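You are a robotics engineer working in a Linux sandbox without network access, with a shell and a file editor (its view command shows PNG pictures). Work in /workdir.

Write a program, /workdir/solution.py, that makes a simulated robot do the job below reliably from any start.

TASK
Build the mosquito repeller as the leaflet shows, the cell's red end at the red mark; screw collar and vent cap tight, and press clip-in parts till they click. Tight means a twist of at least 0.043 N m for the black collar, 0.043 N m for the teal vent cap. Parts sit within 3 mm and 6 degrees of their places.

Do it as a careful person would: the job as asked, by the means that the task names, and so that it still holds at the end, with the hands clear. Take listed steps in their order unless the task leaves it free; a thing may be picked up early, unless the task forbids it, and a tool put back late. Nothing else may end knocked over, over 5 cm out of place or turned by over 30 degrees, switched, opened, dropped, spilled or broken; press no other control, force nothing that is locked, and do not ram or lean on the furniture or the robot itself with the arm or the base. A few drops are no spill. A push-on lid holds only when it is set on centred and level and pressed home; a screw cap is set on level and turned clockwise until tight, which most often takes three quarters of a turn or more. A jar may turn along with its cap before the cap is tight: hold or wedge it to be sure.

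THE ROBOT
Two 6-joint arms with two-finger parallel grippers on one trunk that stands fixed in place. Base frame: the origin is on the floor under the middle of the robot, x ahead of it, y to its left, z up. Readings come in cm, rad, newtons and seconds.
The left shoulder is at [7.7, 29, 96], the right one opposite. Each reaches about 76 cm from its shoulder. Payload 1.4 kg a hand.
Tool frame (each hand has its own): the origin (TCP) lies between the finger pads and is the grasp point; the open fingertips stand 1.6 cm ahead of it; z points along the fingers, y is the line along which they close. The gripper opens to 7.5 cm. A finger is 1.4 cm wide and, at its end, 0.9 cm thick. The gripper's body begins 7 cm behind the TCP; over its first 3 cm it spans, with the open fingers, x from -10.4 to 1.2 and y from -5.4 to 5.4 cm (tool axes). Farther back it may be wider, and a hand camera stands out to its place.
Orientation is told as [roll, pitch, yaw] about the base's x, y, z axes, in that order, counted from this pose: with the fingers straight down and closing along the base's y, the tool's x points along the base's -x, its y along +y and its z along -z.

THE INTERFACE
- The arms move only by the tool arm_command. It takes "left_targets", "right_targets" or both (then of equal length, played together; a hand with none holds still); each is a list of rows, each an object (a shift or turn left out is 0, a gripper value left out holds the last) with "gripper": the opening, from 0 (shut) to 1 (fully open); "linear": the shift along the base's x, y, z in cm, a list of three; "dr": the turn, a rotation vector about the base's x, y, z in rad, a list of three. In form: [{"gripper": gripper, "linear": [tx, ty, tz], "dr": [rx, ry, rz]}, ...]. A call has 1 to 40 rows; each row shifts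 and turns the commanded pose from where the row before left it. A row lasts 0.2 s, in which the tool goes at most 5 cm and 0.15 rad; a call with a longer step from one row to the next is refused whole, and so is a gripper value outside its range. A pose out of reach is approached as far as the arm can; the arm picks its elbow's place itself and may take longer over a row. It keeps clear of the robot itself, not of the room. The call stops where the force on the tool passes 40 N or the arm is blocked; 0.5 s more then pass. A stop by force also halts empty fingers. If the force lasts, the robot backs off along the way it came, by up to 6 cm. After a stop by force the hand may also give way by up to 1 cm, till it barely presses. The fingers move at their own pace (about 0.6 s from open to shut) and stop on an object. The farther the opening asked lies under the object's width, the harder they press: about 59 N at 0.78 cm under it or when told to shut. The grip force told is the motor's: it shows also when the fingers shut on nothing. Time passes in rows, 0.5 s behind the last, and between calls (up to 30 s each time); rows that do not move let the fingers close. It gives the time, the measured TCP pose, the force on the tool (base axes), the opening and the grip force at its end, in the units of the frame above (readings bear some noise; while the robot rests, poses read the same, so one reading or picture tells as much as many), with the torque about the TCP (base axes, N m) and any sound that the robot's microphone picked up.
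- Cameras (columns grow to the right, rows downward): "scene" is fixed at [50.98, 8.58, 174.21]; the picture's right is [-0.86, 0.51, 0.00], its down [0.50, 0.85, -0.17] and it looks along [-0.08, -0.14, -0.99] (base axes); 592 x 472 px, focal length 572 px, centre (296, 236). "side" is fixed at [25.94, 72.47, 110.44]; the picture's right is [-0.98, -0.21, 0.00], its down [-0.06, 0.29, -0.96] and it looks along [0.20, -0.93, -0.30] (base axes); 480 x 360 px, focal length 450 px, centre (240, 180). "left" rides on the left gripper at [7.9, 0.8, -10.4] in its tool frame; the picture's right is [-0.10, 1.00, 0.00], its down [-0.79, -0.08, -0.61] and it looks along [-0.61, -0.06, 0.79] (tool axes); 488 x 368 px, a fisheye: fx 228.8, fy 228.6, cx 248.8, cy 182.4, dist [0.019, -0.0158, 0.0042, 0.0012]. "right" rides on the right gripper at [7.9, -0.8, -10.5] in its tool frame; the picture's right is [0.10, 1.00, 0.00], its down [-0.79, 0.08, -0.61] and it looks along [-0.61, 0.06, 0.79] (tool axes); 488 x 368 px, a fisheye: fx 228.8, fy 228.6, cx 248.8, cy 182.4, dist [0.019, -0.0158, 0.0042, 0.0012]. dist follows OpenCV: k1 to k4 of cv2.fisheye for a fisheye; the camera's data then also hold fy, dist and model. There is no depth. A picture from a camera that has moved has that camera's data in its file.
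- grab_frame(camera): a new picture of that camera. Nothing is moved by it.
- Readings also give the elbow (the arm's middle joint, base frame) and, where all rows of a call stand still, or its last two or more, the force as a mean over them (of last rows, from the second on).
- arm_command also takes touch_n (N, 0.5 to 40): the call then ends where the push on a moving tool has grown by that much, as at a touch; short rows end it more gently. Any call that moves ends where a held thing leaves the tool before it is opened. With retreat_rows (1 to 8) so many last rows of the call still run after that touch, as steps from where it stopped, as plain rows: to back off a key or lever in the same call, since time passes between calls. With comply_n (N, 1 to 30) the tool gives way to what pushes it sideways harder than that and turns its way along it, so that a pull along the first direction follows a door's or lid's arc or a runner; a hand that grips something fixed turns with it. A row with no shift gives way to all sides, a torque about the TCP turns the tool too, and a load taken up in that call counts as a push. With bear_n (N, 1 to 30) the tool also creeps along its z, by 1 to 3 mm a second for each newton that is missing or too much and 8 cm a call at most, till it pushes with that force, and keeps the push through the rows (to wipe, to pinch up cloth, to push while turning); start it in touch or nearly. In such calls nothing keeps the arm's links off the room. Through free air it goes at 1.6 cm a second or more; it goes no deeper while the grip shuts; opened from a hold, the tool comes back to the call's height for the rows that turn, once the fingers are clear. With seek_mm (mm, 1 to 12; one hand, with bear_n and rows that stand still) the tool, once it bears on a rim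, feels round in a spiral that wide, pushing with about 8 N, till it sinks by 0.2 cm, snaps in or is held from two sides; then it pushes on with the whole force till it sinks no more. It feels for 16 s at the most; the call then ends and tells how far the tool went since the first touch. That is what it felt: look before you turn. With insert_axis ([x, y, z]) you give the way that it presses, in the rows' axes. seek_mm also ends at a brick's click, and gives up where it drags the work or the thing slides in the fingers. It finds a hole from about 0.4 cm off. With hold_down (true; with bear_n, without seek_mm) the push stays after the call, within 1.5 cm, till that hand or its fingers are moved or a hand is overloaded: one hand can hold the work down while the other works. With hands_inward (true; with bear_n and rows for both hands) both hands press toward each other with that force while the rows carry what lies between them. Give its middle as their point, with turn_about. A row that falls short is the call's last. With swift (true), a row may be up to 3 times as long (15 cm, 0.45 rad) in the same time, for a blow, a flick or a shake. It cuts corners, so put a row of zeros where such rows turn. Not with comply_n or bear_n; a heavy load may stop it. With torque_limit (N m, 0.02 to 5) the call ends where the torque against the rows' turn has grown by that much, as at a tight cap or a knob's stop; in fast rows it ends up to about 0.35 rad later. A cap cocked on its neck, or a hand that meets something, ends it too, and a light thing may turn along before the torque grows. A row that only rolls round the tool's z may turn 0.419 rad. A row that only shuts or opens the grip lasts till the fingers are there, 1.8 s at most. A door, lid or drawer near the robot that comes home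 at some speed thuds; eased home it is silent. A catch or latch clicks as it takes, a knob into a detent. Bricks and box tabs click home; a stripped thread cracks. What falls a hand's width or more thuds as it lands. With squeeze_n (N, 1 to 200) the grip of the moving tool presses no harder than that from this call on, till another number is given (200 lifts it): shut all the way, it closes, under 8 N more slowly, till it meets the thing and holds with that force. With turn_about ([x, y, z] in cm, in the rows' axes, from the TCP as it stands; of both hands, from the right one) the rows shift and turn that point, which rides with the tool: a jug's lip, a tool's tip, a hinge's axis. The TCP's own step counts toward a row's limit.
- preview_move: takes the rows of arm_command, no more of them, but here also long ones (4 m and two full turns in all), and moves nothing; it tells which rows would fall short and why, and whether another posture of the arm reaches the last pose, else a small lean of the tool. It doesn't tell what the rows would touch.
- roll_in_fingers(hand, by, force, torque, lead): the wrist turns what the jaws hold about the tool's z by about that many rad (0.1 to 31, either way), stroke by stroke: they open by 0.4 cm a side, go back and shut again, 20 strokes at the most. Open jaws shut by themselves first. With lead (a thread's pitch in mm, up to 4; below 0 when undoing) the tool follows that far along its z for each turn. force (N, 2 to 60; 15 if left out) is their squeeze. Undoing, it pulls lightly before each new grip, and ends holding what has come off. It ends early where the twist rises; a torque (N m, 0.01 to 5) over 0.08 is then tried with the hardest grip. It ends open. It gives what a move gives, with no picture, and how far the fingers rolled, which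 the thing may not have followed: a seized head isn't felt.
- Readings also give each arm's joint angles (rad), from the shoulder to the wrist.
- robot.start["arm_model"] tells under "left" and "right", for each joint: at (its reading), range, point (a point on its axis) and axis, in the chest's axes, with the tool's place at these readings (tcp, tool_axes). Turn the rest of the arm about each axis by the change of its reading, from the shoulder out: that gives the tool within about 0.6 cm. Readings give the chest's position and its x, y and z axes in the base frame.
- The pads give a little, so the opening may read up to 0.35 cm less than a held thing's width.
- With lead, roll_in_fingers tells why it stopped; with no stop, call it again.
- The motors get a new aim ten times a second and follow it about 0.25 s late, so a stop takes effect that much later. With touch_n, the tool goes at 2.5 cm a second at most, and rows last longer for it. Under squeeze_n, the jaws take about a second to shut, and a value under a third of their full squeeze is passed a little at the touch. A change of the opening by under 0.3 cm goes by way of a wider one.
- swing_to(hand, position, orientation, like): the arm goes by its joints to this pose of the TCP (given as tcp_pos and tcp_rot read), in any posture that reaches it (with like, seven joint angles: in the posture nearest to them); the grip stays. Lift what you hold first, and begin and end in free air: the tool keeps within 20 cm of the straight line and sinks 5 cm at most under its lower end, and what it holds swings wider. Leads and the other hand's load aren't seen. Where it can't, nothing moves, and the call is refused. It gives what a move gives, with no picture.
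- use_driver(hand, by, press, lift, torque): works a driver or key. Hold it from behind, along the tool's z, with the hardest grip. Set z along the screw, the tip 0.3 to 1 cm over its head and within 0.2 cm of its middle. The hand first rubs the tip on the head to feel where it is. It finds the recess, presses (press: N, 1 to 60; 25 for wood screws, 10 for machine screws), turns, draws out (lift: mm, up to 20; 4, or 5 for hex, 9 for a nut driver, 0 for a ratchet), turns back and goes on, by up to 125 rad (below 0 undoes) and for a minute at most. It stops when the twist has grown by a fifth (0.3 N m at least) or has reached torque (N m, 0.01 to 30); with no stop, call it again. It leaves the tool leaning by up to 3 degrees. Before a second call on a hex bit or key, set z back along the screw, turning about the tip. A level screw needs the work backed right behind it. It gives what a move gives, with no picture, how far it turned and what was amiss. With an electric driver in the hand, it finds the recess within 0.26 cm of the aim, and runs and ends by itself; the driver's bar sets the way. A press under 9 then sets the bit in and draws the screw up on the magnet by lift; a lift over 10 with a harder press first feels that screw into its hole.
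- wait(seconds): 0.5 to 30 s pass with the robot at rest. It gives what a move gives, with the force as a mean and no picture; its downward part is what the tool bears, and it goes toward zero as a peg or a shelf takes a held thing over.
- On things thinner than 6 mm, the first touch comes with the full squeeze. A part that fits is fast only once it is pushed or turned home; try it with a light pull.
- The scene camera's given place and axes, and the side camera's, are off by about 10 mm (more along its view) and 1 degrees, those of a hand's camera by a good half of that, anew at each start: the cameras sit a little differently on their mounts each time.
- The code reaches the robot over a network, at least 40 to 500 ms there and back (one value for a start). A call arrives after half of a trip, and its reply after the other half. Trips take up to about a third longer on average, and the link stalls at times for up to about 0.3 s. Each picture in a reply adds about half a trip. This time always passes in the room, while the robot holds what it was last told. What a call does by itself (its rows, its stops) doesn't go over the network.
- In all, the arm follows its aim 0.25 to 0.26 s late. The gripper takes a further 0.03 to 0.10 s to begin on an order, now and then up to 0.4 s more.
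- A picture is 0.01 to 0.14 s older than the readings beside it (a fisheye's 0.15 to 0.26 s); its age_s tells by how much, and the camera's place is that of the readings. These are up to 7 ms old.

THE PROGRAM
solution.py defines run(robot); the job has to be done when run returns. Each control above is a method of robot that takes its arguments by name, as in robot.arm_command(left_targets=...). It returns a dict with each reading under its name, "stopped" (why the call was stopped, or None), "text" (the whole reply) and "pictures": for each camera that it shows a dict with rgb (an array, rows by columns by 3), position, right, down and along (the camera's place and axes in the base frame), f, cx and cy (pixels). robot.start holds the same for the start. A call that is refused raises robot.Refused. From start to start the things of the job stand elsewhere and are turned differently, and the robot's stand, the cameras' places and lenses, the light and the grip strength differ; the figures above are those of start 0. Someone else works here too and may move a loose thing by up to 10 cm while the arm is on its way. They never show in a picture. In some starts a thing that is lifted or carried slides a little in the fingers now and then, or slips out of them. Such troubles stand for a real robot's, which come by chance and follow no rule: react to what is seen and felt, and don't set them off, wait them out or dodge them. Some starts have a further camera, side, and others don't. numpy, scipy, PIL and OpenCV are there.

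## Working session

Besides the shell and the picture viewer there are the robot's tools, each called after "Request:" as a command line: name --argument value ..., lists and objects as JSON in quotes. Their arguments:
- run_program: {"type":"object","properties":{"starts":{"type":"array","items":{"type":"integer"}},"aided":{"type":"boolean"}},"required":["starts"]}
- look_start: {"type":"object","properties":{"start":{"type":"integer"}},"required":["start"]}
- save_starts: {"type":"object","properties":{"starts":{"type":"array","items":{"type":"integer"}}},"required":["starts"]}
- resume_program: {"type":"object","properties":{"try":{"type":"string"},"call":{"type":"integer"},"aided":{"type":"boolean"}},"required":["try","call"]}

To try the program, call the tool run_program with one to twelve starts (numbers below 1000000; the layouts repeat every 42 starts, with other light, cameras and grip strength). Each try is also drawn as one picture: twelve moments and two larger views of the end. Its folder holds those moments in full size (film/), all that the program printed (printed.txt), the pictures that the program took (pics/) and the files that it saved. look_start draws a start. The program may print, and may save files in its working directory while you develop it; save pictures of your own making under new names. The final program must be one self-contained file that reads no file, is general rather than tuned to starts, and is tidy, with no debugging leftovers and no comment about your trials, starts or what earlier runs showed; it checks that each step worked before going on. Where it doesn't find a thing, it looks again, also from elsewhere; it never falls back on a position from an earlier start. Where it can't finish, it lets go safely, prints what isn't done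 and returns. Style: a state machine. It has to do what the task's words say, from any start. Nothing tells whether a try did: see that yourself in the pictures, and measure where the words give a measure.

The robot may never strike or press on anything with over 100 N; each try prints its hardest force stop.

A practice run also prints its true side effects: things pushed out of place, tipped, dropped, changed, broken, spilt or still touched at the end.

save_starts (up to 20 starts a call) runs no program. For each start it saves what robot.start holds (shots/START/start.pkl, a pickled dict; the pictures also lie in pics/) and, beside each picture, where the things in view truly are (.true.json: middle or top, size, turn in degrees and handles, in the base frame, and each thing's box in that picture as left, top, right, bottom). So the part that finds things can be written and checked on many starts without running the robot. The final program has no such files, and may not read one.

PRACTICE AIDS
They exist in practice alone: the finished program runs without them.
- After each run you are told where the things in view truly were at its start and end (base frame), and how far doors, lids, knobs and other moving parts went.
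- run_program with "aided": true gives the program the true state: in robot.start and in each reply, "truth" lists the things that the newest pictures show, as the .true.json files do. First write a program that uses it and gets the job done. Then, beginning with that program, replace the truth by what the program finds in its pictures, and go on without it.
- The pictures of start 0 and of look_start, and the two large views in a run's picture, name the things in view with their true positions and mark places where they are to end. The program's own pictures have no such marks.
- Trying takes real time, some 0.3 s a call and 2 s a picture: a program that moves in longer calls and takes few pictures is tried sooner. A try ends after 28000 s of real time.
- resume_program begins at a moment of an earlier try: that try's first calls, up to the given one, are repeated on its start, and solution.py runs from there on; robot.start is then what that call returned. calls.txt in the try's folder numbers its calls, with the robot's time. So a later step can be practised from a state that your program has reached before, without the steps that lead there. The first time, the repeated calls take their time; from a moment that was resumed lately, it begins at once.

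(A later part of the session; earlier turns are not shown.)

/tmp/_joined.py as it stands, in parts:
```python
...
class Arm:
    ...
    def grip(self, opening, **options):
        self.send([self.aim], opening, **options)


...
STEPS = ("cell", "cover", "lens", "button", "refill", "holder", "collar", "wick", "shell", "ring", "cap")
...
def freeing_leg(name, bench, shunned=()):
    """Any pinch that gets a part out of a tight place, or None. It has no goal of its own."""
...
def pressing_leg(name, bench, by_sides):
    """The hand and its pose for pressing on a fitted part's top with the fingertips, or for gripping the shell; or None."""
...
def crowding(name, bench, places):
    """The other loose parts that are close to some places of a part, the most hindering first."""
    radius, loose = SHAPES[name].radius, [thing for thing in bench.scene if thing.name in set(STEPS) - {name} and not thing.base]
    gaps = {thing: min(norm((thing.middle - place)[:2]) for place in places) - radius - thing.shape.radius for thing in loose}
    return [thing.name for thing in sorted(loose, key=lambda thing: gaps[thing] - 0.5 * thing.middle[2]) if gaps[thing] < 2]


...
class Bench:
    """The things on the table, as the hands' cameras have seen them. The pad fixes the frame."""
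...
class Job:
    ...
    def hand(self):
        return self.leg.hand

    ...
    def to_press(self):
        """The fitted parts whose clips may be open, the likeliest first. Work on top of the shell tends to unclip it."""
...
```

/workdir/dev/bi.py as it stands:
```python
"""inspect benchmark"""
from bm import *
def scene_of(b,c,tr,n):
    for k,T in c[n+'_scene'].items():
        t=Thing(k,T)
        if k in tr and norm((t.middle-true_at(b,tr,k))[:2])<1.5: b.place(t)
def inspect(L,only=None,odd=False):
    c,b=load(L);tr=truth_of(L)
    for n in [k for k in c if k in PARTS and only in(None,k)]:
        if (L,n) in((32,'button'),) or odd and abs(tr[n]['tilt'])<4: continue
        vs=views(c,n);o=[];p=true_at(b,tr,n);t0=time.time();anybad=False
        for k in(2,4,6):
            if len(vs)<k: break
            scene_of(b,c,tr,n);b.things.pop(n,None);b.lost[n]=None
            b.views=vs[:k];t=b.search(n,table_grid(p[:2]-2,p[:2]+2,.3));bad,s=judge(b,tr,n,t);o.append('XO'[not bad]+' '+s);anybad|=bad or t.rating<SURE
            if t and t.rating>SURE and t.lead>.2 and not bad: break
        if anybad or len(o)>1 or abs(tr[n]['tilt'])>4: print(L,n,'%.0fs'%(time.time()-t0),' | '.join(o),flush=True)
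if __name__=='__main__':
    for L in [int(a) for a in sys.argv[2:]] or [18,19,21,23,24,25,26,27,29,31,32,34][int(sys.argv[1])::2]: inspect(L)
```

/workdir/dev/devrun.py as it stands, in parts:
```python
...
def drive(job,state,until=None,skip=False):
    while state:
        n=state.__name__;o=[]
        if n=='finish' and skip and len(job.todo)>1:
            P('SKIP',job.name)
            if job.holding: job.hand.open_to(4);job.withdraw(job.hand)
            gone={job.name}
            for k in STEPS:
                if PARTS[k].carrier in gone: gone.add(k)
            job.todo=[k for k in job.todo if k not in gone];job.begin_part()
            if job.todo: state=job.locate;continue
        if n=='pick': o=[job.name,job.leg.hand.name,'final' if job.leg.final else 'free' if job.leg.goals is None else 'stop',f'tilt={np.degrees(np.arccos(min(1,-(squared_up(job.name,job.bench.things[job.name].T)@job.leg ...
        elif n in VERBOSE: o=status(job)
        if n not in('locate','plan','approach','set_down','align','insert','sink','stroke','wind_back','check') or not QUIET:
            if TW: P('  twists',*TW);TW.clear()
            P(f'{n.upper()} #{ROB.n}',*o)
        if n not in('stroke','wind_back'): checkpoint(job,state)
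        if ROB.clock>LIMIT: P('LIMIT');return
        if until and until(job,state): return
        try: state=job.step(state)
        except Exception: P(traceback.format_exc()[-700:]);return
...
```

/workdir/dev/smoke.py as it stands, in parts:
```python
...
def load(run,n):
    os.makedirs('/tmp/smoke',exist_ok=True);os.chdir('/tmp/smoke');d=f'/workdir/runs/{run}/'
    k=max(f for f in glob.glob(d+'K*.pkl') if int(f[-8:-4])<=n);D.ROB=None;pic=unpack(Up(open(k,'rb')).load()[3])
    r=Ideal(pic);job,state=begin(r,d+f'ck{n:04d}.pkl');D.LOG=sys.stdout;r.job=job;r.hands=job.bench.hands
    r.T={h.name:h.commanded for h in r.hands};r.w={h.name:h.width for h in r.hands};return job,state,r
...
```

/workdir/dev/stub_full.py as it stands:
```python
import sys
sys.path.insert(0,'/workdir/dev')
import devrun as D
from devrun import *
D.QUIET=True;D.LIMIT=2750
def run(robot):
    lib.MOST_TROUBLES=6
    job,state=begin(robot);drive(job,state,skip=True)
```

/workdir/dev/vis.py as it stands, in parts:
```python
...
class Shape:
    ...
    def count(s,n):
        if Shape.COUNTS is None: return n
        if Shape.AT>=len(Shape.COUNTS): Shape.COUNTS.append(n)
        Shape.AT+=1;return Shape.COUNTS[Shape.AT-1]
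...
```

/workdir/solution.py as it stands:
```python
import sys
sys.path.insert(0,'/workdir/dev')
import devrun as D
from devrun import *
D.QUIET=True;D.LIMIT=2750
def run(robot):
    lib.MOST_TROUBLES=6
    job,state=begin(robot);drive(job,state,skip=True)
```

```bash
cd /workdir && cat src/b_arm.py src/e_room.py
```

```text
# ---------------------------------------------------------------- the arms

class Chain:
    """Closed-form kinematics. Joints: azimuth, shoulder, elbow, wrist pitch, wrist lean, roll."""

    REAL = [0, 1, 3, 4, 5, 6]
    ZERO = np.array([0, 0, 1, 1, 1, 0]) * np.pi / 2
    LEAST_ELBOW = -1.05

    def __init__(self, model, chest):
        point = np.array(model["point"])[self.REAL] + chest
        axis = np.array(model["axis"])[self.REAL]
        mirror = np.sign(axis[0, 2])
        self.sign = np.array([mirror, 1, 1, 1, -mirror, -mirror])
        u = self.joints(model["at"])
        self.low, self.high = np.sort(self.joints(np.array(model["range"]).T), axis=0)
        self.low[2] = max(self.low[2], self.LEAST_ELBOW)
        self.base = point[0] * [1, 1, 0]
        wrist = point[5] + axis[5] * ((point[4] - point[5]) @ axis[5])
        links = np.diff([self.base, point[1], point[2], point[3], wrist], axis=0) @ about(2, u[0])
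        pitches = np.r_[0, np.cumsum(u[1:4])]
        self.links = np.array([about(1, -a) @ v * [1, 0, 1] for a, v in zip(pitches, links)])
        self.hand = np.array(model["tool_axes"]) @ (model["tcp"] + chest - wrist) * [1, 0, 1]

    def joints(self, reading):
        return (np.asarray(reading)[..., self.REAL] - self.ZERO) * self.sign

    def frames(self, u):
        yaw = about(2, u[..., 0])
        pitches = np.cumsum(u[..., 1:4], -1)
        turns = [yaw] + [yaw @ about(1, pitches[..., k]) for k in range(3)]
        points = [self.base + 0 * yaw[..., 0]]
        for R, link in zip(turns, self.links):
            points.append(points[-1] + R @ link)
        R = turns[3] @ about(0, u[..., 4]) @ about(2, u[..., 5]) @ DOWN
        axes = [yaw[..., 2]] + [yaw[..., 1]] * 3 + [turns[3][..., 0], -R[..., 2]]
        return pose(R, points[-1] + R @ self.hand), points + points[-1:], axes

    def forward(self, u):
        return self.frames(np.asarray(u))[0]

    def jacobian(self, u, at=None):
        T, points, axes = self.frames(u)
        axes = np.array(axes)
        at = T[:3, 3] if at is None else at
        return np.vstack([cross(axes, at - np.array(points)).T, axes.T])

    def solve(self, T):
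        """Joints for tool poses, and how far they stay inside their limits (negative: no)."""
        R = T[..., :3, :3]
        wrist = T[..., :3, 3] - R @ self.hand - self.base
        yaw = np.arctan2(wrist[..., 1], wrist[..., 0])
        M = about(2, -yaw) @ R @ DOWN
        lean = -np.arcsin(np.clip(M[..., 1, 2], -1, 1))
        pitch = np.arctan2(M[..., 0, 2], M[..., 2, 2])
        roll = np.arctan2(M[..., 1, 0], M[..., 1, 1])
        last = about(1, pitch) @ self.links[3] + self.links[0]
        r = np.hypot(wrist[..., 0], wrist[..., 1]) - last[..., 0]
        z = wrist[..., 2] - last[..., 2]
        d, (a, b) = np.hypot(r, z), norm(self.links[1:3], axis=1)
        bends = np.arctan2(self.links[1:3, 0], self.links[1:3, 2])
        inner = lambda a, b: np.arccos(np.clip((a * a + d * d - b * b) / (2 * a * d), -1, 1))
        upper = np.arctan2(r, z) - inner(a, b) - bends[0]
        fore = np.arctan2(r, z) + inner(b, a) - bends[1]
        u = np.stack([yaw, upper, fore - upper, pitch - fore, lean, roll], -1)
        return u, np.minimum(u - self.low, self.high - u).min(-1)


class Calibration:
    """Kalman filter on how the true arm differs from its readings.

    State: joint offsets, play, sag under weight, a shift of the base, and a local
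    remainder that is forgotten as the arm moves on.
    """

    PLAY = np.array([0.003, 0.001, 0.001, 0.002, 0.003, 0.0045])
    LOCAL = np.array([0.003, 0.003, 0.004, 0.005, 0.004, 0.005])

    def __init__(self, chain):
        self.chain = chain
        self.x = np.r_[np.zeros(6), self.PLAY, np.zeros(12)]
        self.P = spread(*[0.03] * 6, *[0.0012] * 6, *[0.015] * 3, 2.5, 2.5, 0.5, *self.LOCAL)
        self.side = np.zeros(6)

    def follow(self, step):
        self.side = np.clip(self.side + step / (self.PLAY + 0.001), -1, 1)
        keep = np.exp(-np.abs(step[:5]).sum() / 0.8 - abs(step[5]) / 2)
        scale = np.r_[np.ones(18), [keep] * 6]
        self.x *= scale
        self.P *= np.outer(scale, scale)
        self.P[18:, 18:] += spread(*self.LOCAL) * (1 - keep ** 2) + 0.0002 ** 2 * np.eye(6)

    def terms(self, u, side=None):
        """The matrix that takes the state to joint errors."""
        T, points, axes = self.chain.frames(u)
        sag = np.zeros((6, 3))
        weight = 0.7 * points[4] + 0.3 * T[:3, 3]
        for k in range(3):
            sag[k + 1, k] = cross(weight - points[k + 1], -EZ) @ axes[k + 1] / 30
        side = self.side if side is None else side
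        return np.hstack([np.eye(6), -np.diag(side), sag, np.zeros((6, 3)), np.eye(6)])

    def true_pose(self, u, side=None):
        return shifted(self.chain.forward(u + self.terms(u, side) @ self.x), self.x[15:18])

    def sensitivity(self, u, at):
        F = self.chain.jacobian(u, at) @ self.terms(u)
        F[:3, 15:18] = np.eye(3)
        return F

    def joints_for(self, T, side=None):
        """The readings at which the tool truly has pose T."""
        u, _ = self.chain.solve(shifted(T, -self.x[15:18]))
        return u - self.terms(u - self.terms(u, side) @ self.x, side) @ self.x

    def solve(self, T):
        """Approximate readings and margins to the limits for many true poses."""
        u, _ = self.chain.solve(shifted(T, -self.x[15:18]))
        u = u - self.x[:6]
        return u, np.minimum(u - self.chain.low, self.chain.high - u).min(-1)

    def learn(self, F, prior, change, posterior):
        gain = self.P @ F.T @ np.linalg.inv(prior)
        self.x += gain @ change
        self.P -= gain @ (prior - posterior) @ gain.T


class Stopped(Trouble):
    """The robot has cut a move short."""


class Arm:
    """Moves one arm in joint space, leading each joint by its friction."""

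    OPEN = 7.5
    LEVER = np.array([40, 35, 35, 24, 17, 6.0])
    FRICTION = np.array([6.4, 2.7, 14.5, 11.7, 11, 10.8]) / 1000
    FRICTION_PER_REACH = np.array([0, 0.52, 0, 0, 0, 0]) / 1000
    SAG = np.array([0, -3, -3, 0, 0, 0]) / 1000
    PULSES = (0.5, 1, 0.4, 1, 0.4, 1, 0.3, 0)
    STIFFNESS = np.array([80, 80, 80, 10, 10, 10.0])
    SHOULDER = np.eye(6)[1]

    def __init__(self, robot, name, sounds):
        self.robot, self.name, self.sounds = robot, name, sounds
        self.chain = Chain(robot.start["arm_model"][name], np.array(robot.start["chest position"]))
        self.cal = Calibration(self.chain)
        self.trim, self.u = np.zeros((2, 6)), None
        self.read(robot.start)
        self.aim = self.u.copy()
        self.commanded = self.chain.forward(self.aim)

    def read(self, reply):
        self.reading = list(reply[self.name + "_joint angles"])
        u = self.chain.joints(self.reading)
        told = pose(Rotation.from_euler("xyz", reply[self.name + "_tcp_rot"]).as_matrix() @ DOWN, reply[self.name + "_tcp_pos"])
        weights = np.repeat([0.08, 1.3], 3)
        J = weights[:, None] * self.chain.jacobian(u)
        u += np.linalg.solve(J.T @ J + np.eye(6), J.T @ (weights * gap(told, self.chain.forward(u))))
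        if self.u is not None:
            self.cal.follow(u - self.u)
        self.u, self.width = u, reply[self.name + "_gripper_width"]
        self.twist = reply[self.name + "_ft_torque"][2]
        for line in reply["text"].splitlines():
            if line.startswith("heard:"):
                self.sounds += line[6:].replace(",", " ").split()

    @property
    def tool(self):
        return self.cal.true_pose(self.u)

    def send(self, aims, opening=None, **options):
        """Runs one row for each joint aim, adding rows wherever a step would be too long."""
        rows, last = [], self.commanded
        for aim in aims:
            aim = np.clip(aim, self.chain.low - [0, 0, 0.2, 0, 0, 0] + 0.005, self.chain.high - 0.005)
            d = gap(self.chain.forward(aim), last)
            n = int(max(norm(d[:3]) / 4.9, norm(d[3:]) / 0.147)) + 1
            rows += [d / n] * n
            last, self.aim = nudged(last, d), aim
        while rows:
            batch, rows = rows[:40], rows[40:]
            targets = [{"linear": d[:3].tolist(), "dr": d[3:].tolist()} for d in batch]
            if opening is not None:
                targets[0]["gripper"] = float(np.clip(opening / self.OPEN, 0, 1))
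            reply = self.robot.arm_command(**{self.name + "_targets": targets}, **options)
            self.read(reply)
            if reply["stopped"] or "out of reach" in reply["text"]:
                self.resync()
                raise Stopped(f"the {self.name} arm did not get through: {reply['stopped'] or 'out of reach'}")
        self.commanded = last

    def resync(self):
        """A stop shifts the commanded pose; this sets it to where the arm stands."""
        self.aim = self.u.copy()
        self.commanded = T = self.chain.forward(self.aim)
        try:
            self.read(self.robot.swing_to(hand=self.name, position=T[:3, 3].tolist(), like=self.reading,
                                          orientation=Rotation.from_matrix(T[:3, :3] @ DOWN).as_euler("xyz").tolist()))
        except self.robot.Refused:
            pass

    def led(self, u, heading):
        """The aim at which the joints slide to u (heading 1 or -1) or rest there (0)."""
        points = self.chain.frames(u)[1]
        friction = self.FRICTION + self.FRICTION_PER_REACH * norm((points[4] - points[1])[:2])
        return u + self.SAG + self.trim.mean(0) + heading * (friction + (self.trim[1] - self.trim[0]) / 2)

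    def heading(self, step):
        return np.sign(step) * (np.abs(step) * self.LEVER > 0.012)

    def adapt(self, goal, heading):
        """A joint that fell short or went too far gets more or less lead the next time."""
        change = 0.2 * np.clip(goal - self.u, -0.006, 0.006)
        self.trim = np.clip(self.trim + change * np.array([heading < 0, heading > 0]), -0.004, 0.004)

    def follow(self, path, opening=None, free=True, ease=True, **options):
        """Passes through joint waypoints, one to a row; at the last it eases off or keeps up its pull."""
        headings = self.heading(np.diff([self.u, *path], axis=0))
        aims = [self.led(u, heading) for u, heading in zip(path, headings)]
        moved = np.abs(path[-1] - self.u) > 0.01
        self.send([*aims, aims[-1], *[aims[-1], self.led(path[-1], 0.3 * headings[-1])] * ease], opening, **options)
        self.adapt(path[-1], headings[-1] * moved * free)

    def nudge(self, step, free=True):
        """A small true step. Short pulses beyond the friction move a joint more evenly than a steady pull.

        An arm that creeps sideways unbidden shows that the commanded pose has shifted.
        """
        side = np.clip(self.cal.side + step / (self.cal.PLAY + 0.001), -1, 1)
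        step = step + 0.7 * (side - self.cal.side) * self.cal.x[6:12]
        heading = self.heading(step)
        goal = self.u + step * np.abs(heading)
        self.send([self.led(goal, share * heading) + 0.002 * share * heading for share in self.PULSES])
        self.adapt(goal, heading * free)
        if free and not heading[0] and abs(self.u[0] - goal[0]) > 0.004:
            self.trim[:, 0] = 0
            self.resync()

    def slopes(self, point):
        """How a point of the tool moves, and the tool turns, with each joint."""
        return self.chain.jacobian(self.u, apply(self.chain.forward(self.u), point))

    def settle(self, T, point, within, tilt, above=(-0.08, 0.08), free=True):
        """Servoes a point of the tool to a range of heights above its place in pose T, from where a dip leads there.

        The shoulder and the wrist do this alone unless the tool would end up askew. Returns how far the point went.
        """
        start, fine, wanted = apply(self.tool, point), [1, 3, 4, 5], [0, 1, 2, 5]
        for _ in range(5):
            J = self.slopes(point)
            miss = np.r_[apply(T, point) - apply(self.tool, point), gap(T, self.tool)[3:]]
            step, rise = np.zeros(6), self.SHOULDER / J[2, 1]
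            step[fine] = np.linalg.solve(J[np.ix_(wanted, fine)], miss[wanted])
            height, aside = -step[1] * J[2, 1], norm(J[:2, 3:] @ step[3:])
            if free and norm((miss - J @ step)[3:]) > tilt:
                step = np.linalg.solve(J, miss) + above[1] * rise if height > above[1] - 0.2 else (above[1] - height) * rise
            elif not above[0] < height < above[1]:
                step += np.mean(above) * rise
            elif aside > within or abs(step[5]) > 0.7 * tilt:
                step[1] = 0
            else:
                break
            self.nudge(step, free and height > above[0] - 0.1)
        return norm((apply(self.tool, point) - start)[:2])

    def dip(self, depth, point):
        """Sinks by the shoulder alone: on a slant, but along a line that friction can't bend."""
        step = -depth / self.slopes(point)[2, 1] * self.SHOULDER
        self.send([self.led(self.u + share * step, self.heading(step)) for share in (0.2, 0.4, 0.6, 0.8, 1, 1)])

    def push(self, force, point):
        """Bears down with a point of the tool (N)."""
        J = self.slopes(point)
        aim = self.led(self.u, self.heading(np.linalg.solve(J, -np.eye(6)[2])) * [0, 1, 1, 0, 0, 0])
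        aim -= J[2] * force / 100 / self.STIFFNESS
        self.send([self.aim + share * (aim - self.aim) for share in (0.25, 0.5, 0.75, 1, 1, 1)])

    def rub(self, point):
        """Slides a point of the tool to and fro under a light load, with a pull that adapts to the friction. True if it sinks in."""
        start, pull, joints = apply(self.tool, point), 0.6, [1, 3, 4]
        for k in range(8):
            here, J, step = apply(self.tool, point), self.slopes(point)[:3], np.zeros(6)
            way = (start - here + (0.15 + 0.02 * k) * about(2, 2.6 * k)[:, 0]) * [1, 1, 0]
            step[joints] = np.linalg.solve(J[:, joints], way - 0.1 * EZ)
            aim = self.led(self.u + step, self.heading(step)) + (pull * unit(way) - 1.5 * EZ) @ J / 100 / self.STIFFNESS
            self.send([self.aim + share * (aim - self.aim) for share in (0.5, 0.8, 1, 1)])
            there = apply(self.tool, point)
            if there[2] < start[2] - 0.2:
                return True
            pull = np.clip(pull + 1.5 * (norm(way) - (there - here) @ unit(way)), 0, 2.5)
        return False

    def relax(self):
        self.send([self.led(self.u, 0)] * 2)

    def grip(self, opening, **options):
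        self.send([self.aim], opening, **options)


# ---------------------------------------------------------------- room for the hands

def finger_side(z):
    """A finger's least x and its thickness, at z in the tool frame."""
    return (np.interp(z, [-5.2, -4.6, -3.7, -2.5, 0.1, 1.6], [-10, -8, -6, -4.5, -1.8, -0.6]),
            np.interp(z, [-7, -4.9, -1.2, 1.6], [2.6, 2.2, 0.9, 0.9]))


def hand_points(least, most):
    """Points that the fingers' ends sweep between two openings, and points on the rest of the hand and its line of sight."""
    def level(z, xs, ys):
        back, thick = finger_side(z)
        return product(np.linspace(back, 0.6, xs), np.outer([-1, 1], np.linspace(least / 2, most / 2 + thick, ys)).flat, [z])

    ends = [point for z, xs in ((1.6, 3), (0.8, 3), (-0.4, 3), (-1.6, 4), (-2.7, 5)) for point in level(z, xs, 3)]
    ends += [point for z in (1.35, 1.1, 0.5, 0.2, -0.1, -0.7, -1, -1.3, -2, -2.35) for point in level(z, 1, 3)]
    rest = [*(point for z in (-3.7, -4.5, -5.2) for point in level(z, 4, 2)),
            *product(np.linspace(-10.4, 1.2, 6), np.linspace(-5.4, 5.4, 6), [-7]),
            *product([-10.4, 1.2], np.linspace(-5.4, 5.4, 5), [-10]),
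            *[(x, y, z) for x, z in ((3, -10.6), (5.5, -10.6), (8, -10.2), (10.3, -10.6)) for y in (-2, 0, 2)],
            *np.outer([0.55, 0.75], [7.9, 0, -10.4]),
            *product([-9, 0], [-4, 0, 4], [-13, -16, -19, -22, -25])]
    return np.array(ends), np.array(rest)


OPEN_FINGERS = np.array([(x, side * (Arm.OPEN / 2 + finger_side(z)[1]), z) for z in (1.6, -1.2, -3, -5)
                         for x in (finger_side(z)[0], 0.6) for side in (-1, 1)])


class Relief:
    """Height maps of the table and what stands on it, grown by a fine and a coarse margin."""

    CELL, ORIGIN, SIZE = 0.125, np.array([5.0, -70.0]), (640, 1120)

    def __init__(self, things, blanket=0.0):
        top = np.full(self.SIZE, TABLE + blanket, np.float32)
        x, y = (self.ORIGIN[k] + self.CELL * np.arange(self.SIZE[k]) for k in range(2))
        for thing in things:
            if thing.name == "trunk":
                self.trunk = apply(thing.T, thing.shape.corners).max(0) + [0.3, 0, 0.7]
            if thing.name == "pad":
                ahead, aside = x - thing.middle[0], y - thing.middle[1]
                leaflet = np.outer(np.clip((ahead - 12) * 1.45, 0, 28), np.abs(aside - 9.5) < 22.5)
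                top = np.maximum(top, (TABLE + leaflet).astype(np.float32))
            for hull in thing.shape.hulls if thing.name != "leaflet" else ():
                X = apply(thing.T, hull)
                outline = cv2.convexHull(((X[:, :2] - self.ORIGIN) / self.CELL * 16).astype(np.int32)[:, ::-1])
                inside = cv2.fillConvexPoly(np.zeros(self.SIZE, np.uint8), outline, 1, shift=4) > 0
                top[inside] = np.maximum(top[inside], X[:, 2].max())
        self.exact = top
        self.fine, self.coarse = (cv2.dilate(top, cv2.getStructuringElement(cv2.MORPH_ELLIPSE, (n, n))) for n in (5, 19))

    def height(self, X, top):
        i = np.clip(np.rint((X[..., :2] - self.ORIGIN) / self.CELL).astype(int), 0, np.array(self.SIZE) - 1)
        return top[i[..., 0], i[..., 1]]

    def above(self, T, points, top):
        X = points @ np.swapaxes(T[..., :3, :3], -1, -2) + T[..., None, :3, 3]
        return (X[..., 2] - self.height(X, top)).min(-1)

    def off_trunk(self, T):
        """The robot keeps its fingers clear of its trunk as if they were wide open."""
        X = OPEN_FINGERS @ np.swapaxes(T[..., :3, :3], -1, -2) + T[..., None, :3, 3]
        return (X - self.trunk)[..., ::2].max(-1).min(-1)

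    def close_room(self, T, least, most, tight=False):
        """Room under the fingers at work; the hand's body must keep a wider berth."""
        fingers, body = hand_points(least, most)
        return np.min([self.above(T, fingers, self.exact if tight else self.fine), self.above(T, body, self.coarse) - 0.3,
                       self.off_trunk(T)], 0)

    def widest_opening(self, T, width):
        """How far the fingers can open around a thing of this width."""
        openings = np.minimum(width + np.array([2.4, 1.6, 1.1, 0.7, 0.5]), Arm.OPEN)
        return next((opening for opening in openings if self.close_room(T, width, opening + 0.3) > 0), openings[-1])

    def wide_room(self, T, opening, load=()):
        """Room under the hand and its load when under way."""
        points = np.vstack([*hand_points(opening, opening), np.reshape(load, (-1, 3))])
        return np.minimum(self.above(T, points, self.coarse), self.off_trunk(T) + 0.8)
```

```bash
cd /workdir && export OMP_NUM_THREADS=1; sed -i "s/'wind_back','check') or not QUIET/'wind_back','check','next_part') or not QUIET/" dev/devrun.py
cat > dev/_t.py <<'EOF'
from smoke import *
S="job.in_the_way=None;job.cleared=set();job.failed_plans=0"
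import lib
job,state,r=load('045_start847',924);exec(S)
print(job.todo,job.bench.sounds,job.open_clips,job.pressed)
for k in range(12):
    n=job.to_press()
    if not n: break
    name=n[0];by=name=='shell' and job.pressed.count(name)%2
    leg=pressing_leg(name,job.bench,by)
    print(name,by,leg and (leg.hand.name,round(float(leg.cost),2),leg.width, np.round(leg.grip[:3,3],2)))
    job.pressed.append(name)
for pressed in ([],['shell']):
    job,state,r=load('045_start847',924);exec(S);job.pressed=pressed
    lib.Bench.check_around=lambda *a,**k:None
    job.leg.width=5.6 if pressed else job.leg.width
    n=[0]
    def until(j,s): n[0]+=1;return n[0]>1
    drive(job,job.press_home,until)
EOF
cd dev && time python3 _t.py
```

```text
['cap'] ['pop', 'snap', 'pop'] 1 []
shell 0 ('left', 2.0, 5.8, array([0.  , 0.  , 8.43]))
shell 1 ('left', 2.0, 5.6, array([0.  , 0.  , 6.63]))
shell 0 ('left', 2.0, 5.8, array([0.  , 0.  , 8.43]))
shell 1 ('left', 2.0, 5.6, array([0.  , 0.  , 6.63]))
button False ('left', 0.0, 0.0, array([0. , 0. , 3.2]))
lens False ('left', 0.0, 0.0, array([0. , 0. , 3.2]))
cover False ('left', 0.24, 0.0, array([-0.11, -0.26,  3.48]))
button False ('left', 0.0, 0.0, array([0. , 0. , 3.2]))
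lens False ('left', 0.0, 0.0, array([0. , 0. , 3.2]))
cover False ('left', 0.24, 0.0, array([-0.11, -0.26,  3.48]))
PRESS_HOME #924
  #927 look l NOLOC [0.0 0.0 0.0 0.0 0.0 0.0] shell 0.32 [4.7 0.9 -0.0 0.0 0.0 6.3]
CHECK #942
PRESS_HOME #924
  #927 look l NOLOC [0.0 0.0 0.0 0.0 0.0 0.0] shell 0.23 [2.0 2.9 0.0 -0.0 -0.0 8.3]
  #930 look l NOLOC [0.0 0.0 0.0 0.0 0.0 0.0] shell -0.19 [1.2 -11.1 0.0 -0.0 -0.0 -5.3]
CHECK #940
real	0m10.937s
user	0m10.660s
sys	0m0.265s
```

```bash
cd /workdir && export OMP_NUM_THREADS=1; cat > dev/_t2.py <<'EOF'
from smoke import *
S="job.in_the_way=None;job.cleared=set();job.failed_plans=0"
import lib,time
job,state,r=load('045_start877',294);exec(S)
b=job.bench
for name in STEPS[3:]:
    if name in b.things:
        t=time.time();leg=freeing_leg(name,b);print(name,np.round(b.things[name].middle,1),leg and (leg.hand.name,round(float(leg.cost),2),round(float(leg.width),2)),crowding(name,b,[b.things[name].middle]),round(time.time()-t,1))
lib.Bench.check_around=lambda *a,**k:None
lib.Bench.inspect=lambda *a,**k:None
lib.Bench.look=lambda *a,**k:None
job.failed_plans=2
n=[0]
def until(j,s): n[0]+=1;return n[0]>8
drive(job,job.plan,until)
EOF
cd dev && time python3 _t2.py
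```

```text
button [40.7 -2.8 75.8] ('left', 2.97, 1.81) ['refill'] 1.0
refill [43.1  0.8 76.5] ('right', 0.07, 3.6) ['button'] 1.0
holder [37.4 -9.2 76.5] ('left', 0.8, 1.65) ['shell'] 0.7
collar [ 54.1 -35.4  76.1] ('right', 0.13, 2.57) [] 0.7
wick [ 52.2 -23.5  79.4] ('right', 0.16, 0.68) [] 0.4
shell [ 42.9 -11.1  80.1] ('right', 0.14, 5.6) ['ring', 'holder'] 1.1
ring [ 45.  -17.2  77.1] ('right', 0.36, 2.83) ['shell'] 0.8
cap [34.4  0.8 76.2] ('left', 0.14, 4.87) [] 0.8
PLAN #294
CLEAR #294
PICK #294 refill right free tilt=0 0.07
PUT_ASIDE #304
SET_DOWN #304
LOCATE #310
PLAN #310
PICK #310 button left final tilt=0 1.95
APPROACH #325
real	0m11.097s
user	0m10.585s
sys	0m0.504s
```

```bash
cd /workdir && export OMP_NUM_THREADS=1; cat dev/bp.py; cd dev; (timeout 500 python3 bp.py 0 > /tmp/bp0.txt 2>&1 &) ; timeout 500 python3 bp.py 1 > /tmp/bp1.txt 2>&1; sleep 5; cat /tmp/bp0.txt /tmp/bp1.txt | cut -c1-200
```

```text
"""plans for odd parts"""
from bi import *
import devrun as D
Bench.search=D._search
def world(L):
    f=f'/workdir/cache/w{L}.pk'
    if not os.path.exists(f):
        c,b,tr=survey(L)
        for n in PARTS:
            if n in c and abs(tr[n]['tilt'])>4 and len(views(c,n))>1: p=true_at(b,tr,n);b.views=views(c,n)[:4];b.search(n,table_grid(p[:2]-2,p[:2]+2,.3))
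        pickle.dump({n:(t.T,t.level,t.snug) for n,t in b.things.items() if n in PARTS},open(f,'wb'))
    c,b=load(L)
    for n,(T,level,snug) in pickle.load(open(f,'rb')).items(): b.place(Thing(n,T,level=level));b.things[n].snug=snug
    b.lost={}
    run=next(r for r in sorted(glob.glob('/workdir/runs/0[34]*'),reverse=True) if int(r.split('start')[1])%42==L and len(glob.glob(r+'/K*'))>7 and r[14:17] in('037','038','041'))
    b.hands=D.replay(sorted(glob.glob(run+'/K*'))[7])[0].hands;return b,truth_of(L)
def plans(L,only=None):
    b,tr=world(L);out=[]
    for k in range(2):
        leg=better_place(b)
        if leg: b.things['foot'].T=leg.goals
    for n in STEPS:
        odd=abs(tr[n]['tilt']-90*(n=='cell'))>4;o=[];t0=time.time()
        if n not in b.things: out.append(n+' LOST');continue
        for k in range(6 if odd or only else 0):
            t=b.things[n];kind='';leg=Planner(n,b).first_leg()
            if not leg: leg=Planner(n,b,bold=True).first_leg();kind='BOLD '
            if not leg: leg=freeing_leg(n,b);kind='FREE '
            if not leg: o.append('NONE');break
            tool=squared_up(n,t.T)@leg.grip
            o.append(f'{kind}t{tilt(t):.0f} {leg.hand.name[0]} {np.degrees(np.arccos(min(1,-tool[2,2]))):.0f}/{np.degrees(np.arcsin(tool[2,1])):.0f} c{leg.cost:.1f}')
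            if leg.final or leg.goals is None: break
            b.place(Thing(n,leg.goals[0],level=True))
        if o and (odd or len(o)>1 or o[0][0]!='t'): out.append(n+': '+' > '.join(o))
        carrier=b.things[PARTS[n].carrier];base=carrier.base or carrier
        b.place(Thing(n,inverse(base.T)@seat_poses(n,carrier)[0],base=base))
    print('P',L,'; '.join(out),flush=True)
if __name__=='__main__':
    for L in [int(a) for a in sys.argv[2:]] or [2,3,4,5,6,7,8,9,11,13,14,15,18,19,21,23,24,25,26,27,29,31,32,34][int(sys.argv[1])::2]: plans(L)
P 2 holder: FREE t90 l 0/-0 c0.2; cap: t22 l 22/-1 c0.6
P 4 cap: t23 l 23/-1 c0.6
P 6 cap: t28 l 28/10 c0.9
P 8 lens: t180 r 50/-0 c16.9 > t90 r 30/-1 c8.3 > t0 l 0/0 c1.1
P 11 button: FREE t66 l 0/-0 c0.6
P 14 holder: t90 l 40/-0 c8.0 > t0 l 0/0 c1.4
P 18 holder: t67 l 27/-1 c6.6 > t0 l 0/0 c1.4
P 21 collar: t90 r 0/-0 c11.0 > t90 r 40/1 c6.1 > t0 l 0/0 c0.3
P 24 cover: t180 r 20/-0 c17.2 > t80 l 30/-0 c7.2 > t0 l 0/0 c1.6; cap: t24 l 24/16 c1.0
P 26 ring: FREE t90 r 0/0 c0.1
P 29 cover: t6 r 14/0 c5.0
P 32 lens: t90 r 50/-0 c9.0 > t0 l 0/0 c1.1; button LOST; collar: t90 r 40/0 c10.7 > t0 r 0/0 c3.6 > t0 l 0/0 c0.3; cap: t30 l 30/-21 c1.7
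P 3 lens: t66 r 26/0 c6.4 > t0 l 0/0 c1.1
P 5 cover: t33 r 33/-33 c9.1 > t0 l 0/0 c1.6; refill: t90 l 40/-0 c6.5 > t0 l 0/0 c0.3; collar: t90 r 30/-1 c6.4 > t0 l 0/0 c0.3
P 7 cover: t13 r 13/-8 c5.2 > t0 l 0/0 c1.2
P 9 button: FREE t180 l 0/-0 c0.5; ring: t30 l 30/-17 c1.6; cap: t24 l 24/-17 c1.3
P 13 refill: t90 l 20/-0 c12.1 > t90 r 40/-0 c6.1 > t0 l 0/0 c0.3
P 15 lens: t180 r 40/-0 c18.7 > t90 r 50/-1 c8.4 > t0 l 0/0 c1.1; button: t90 l 1/-1 c12.6 > t90 l 30/-1 c7.6 > t0 l 0/0 c1.1; refill: t90 l 40/-0 c7.4 > t0 l 0/0 c0.3
P 19 ring: FREE t90 l 20/-0 c1.0
P 23 shell: t22 l 22/17 c1.4
P 25 lens: t9 l 7/-6 c2.5; shell: t91 r 57/-30 c7.7 > t0 l 0/0 c0.3
P 27 cover: t34 r 35/34 c10.6 > t0 l 0/0 c2.0
P 31 lens: FREE t180 r 30/0 c2.7
P 34 cover: FREE t26 r 15/11 c1.4
```

```bash
cd /workdir && cp -r src src_v046 && cp dev/stub_full.py solution.py && cat dev/lib.py | head -20
```

```text
import glob,pickle,os,sys,time
def source(skip=()): return ''.join(open(f).read() for f in sorted(glob.glob('/workdir/src/*.py')) if os.path.basename(f)[0] not in skip)
open("/tmp/_joined.py","w").write(source());exec(compile(source(),"/tmp/_joined.py","exec"))
np.set_printoptions(precision=2,suppress=True,linewidth=190)
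NAMES=dict(foot='weighted heater foot',cell='green heater cell',refill='amber refill',wick='beige wick',cover='teal cell cover',holder='white wick holder',collar='black collar',shell='white heater shell',ring='brown heating ring',cap='teal vent cap',button='orange button cap',lens='green lamp lens',pad='grey parts pad')
SHORT={v:k for k,v in NAMES.items()}
def start_of(s): return pickle.load(open(f'/workdir/shots/{s}/start.pkl','rb'))
def truth_of(s):
    import json
    return {SHORT[t['name']]:t for f in glob.glob(f'/workdir/shots/{s%42}/pics/*.true.json') for t in json.load(open(f))['things'] if t['name'] in SHORT}
def pack(p): return {**p,'rgb':cv2.imencode('.png',p['rgb'])[1]}
def unpack(p): return {**p,'rgb':cv2.imdecode(p['rgb'],1)}
def stream(f):
    with open(f,'rb') as h:
        while True:
            try: yield pickle.load(h)
            except EOFError: return
def tile(ims,cols):
    h=max(i.shape[0] for i in ims);w=max(i.shape[1] for i in ims)
    M=np.zeros((h*((len(ims)+cols-1)//cols),w*cols,3),np.uint8)
```

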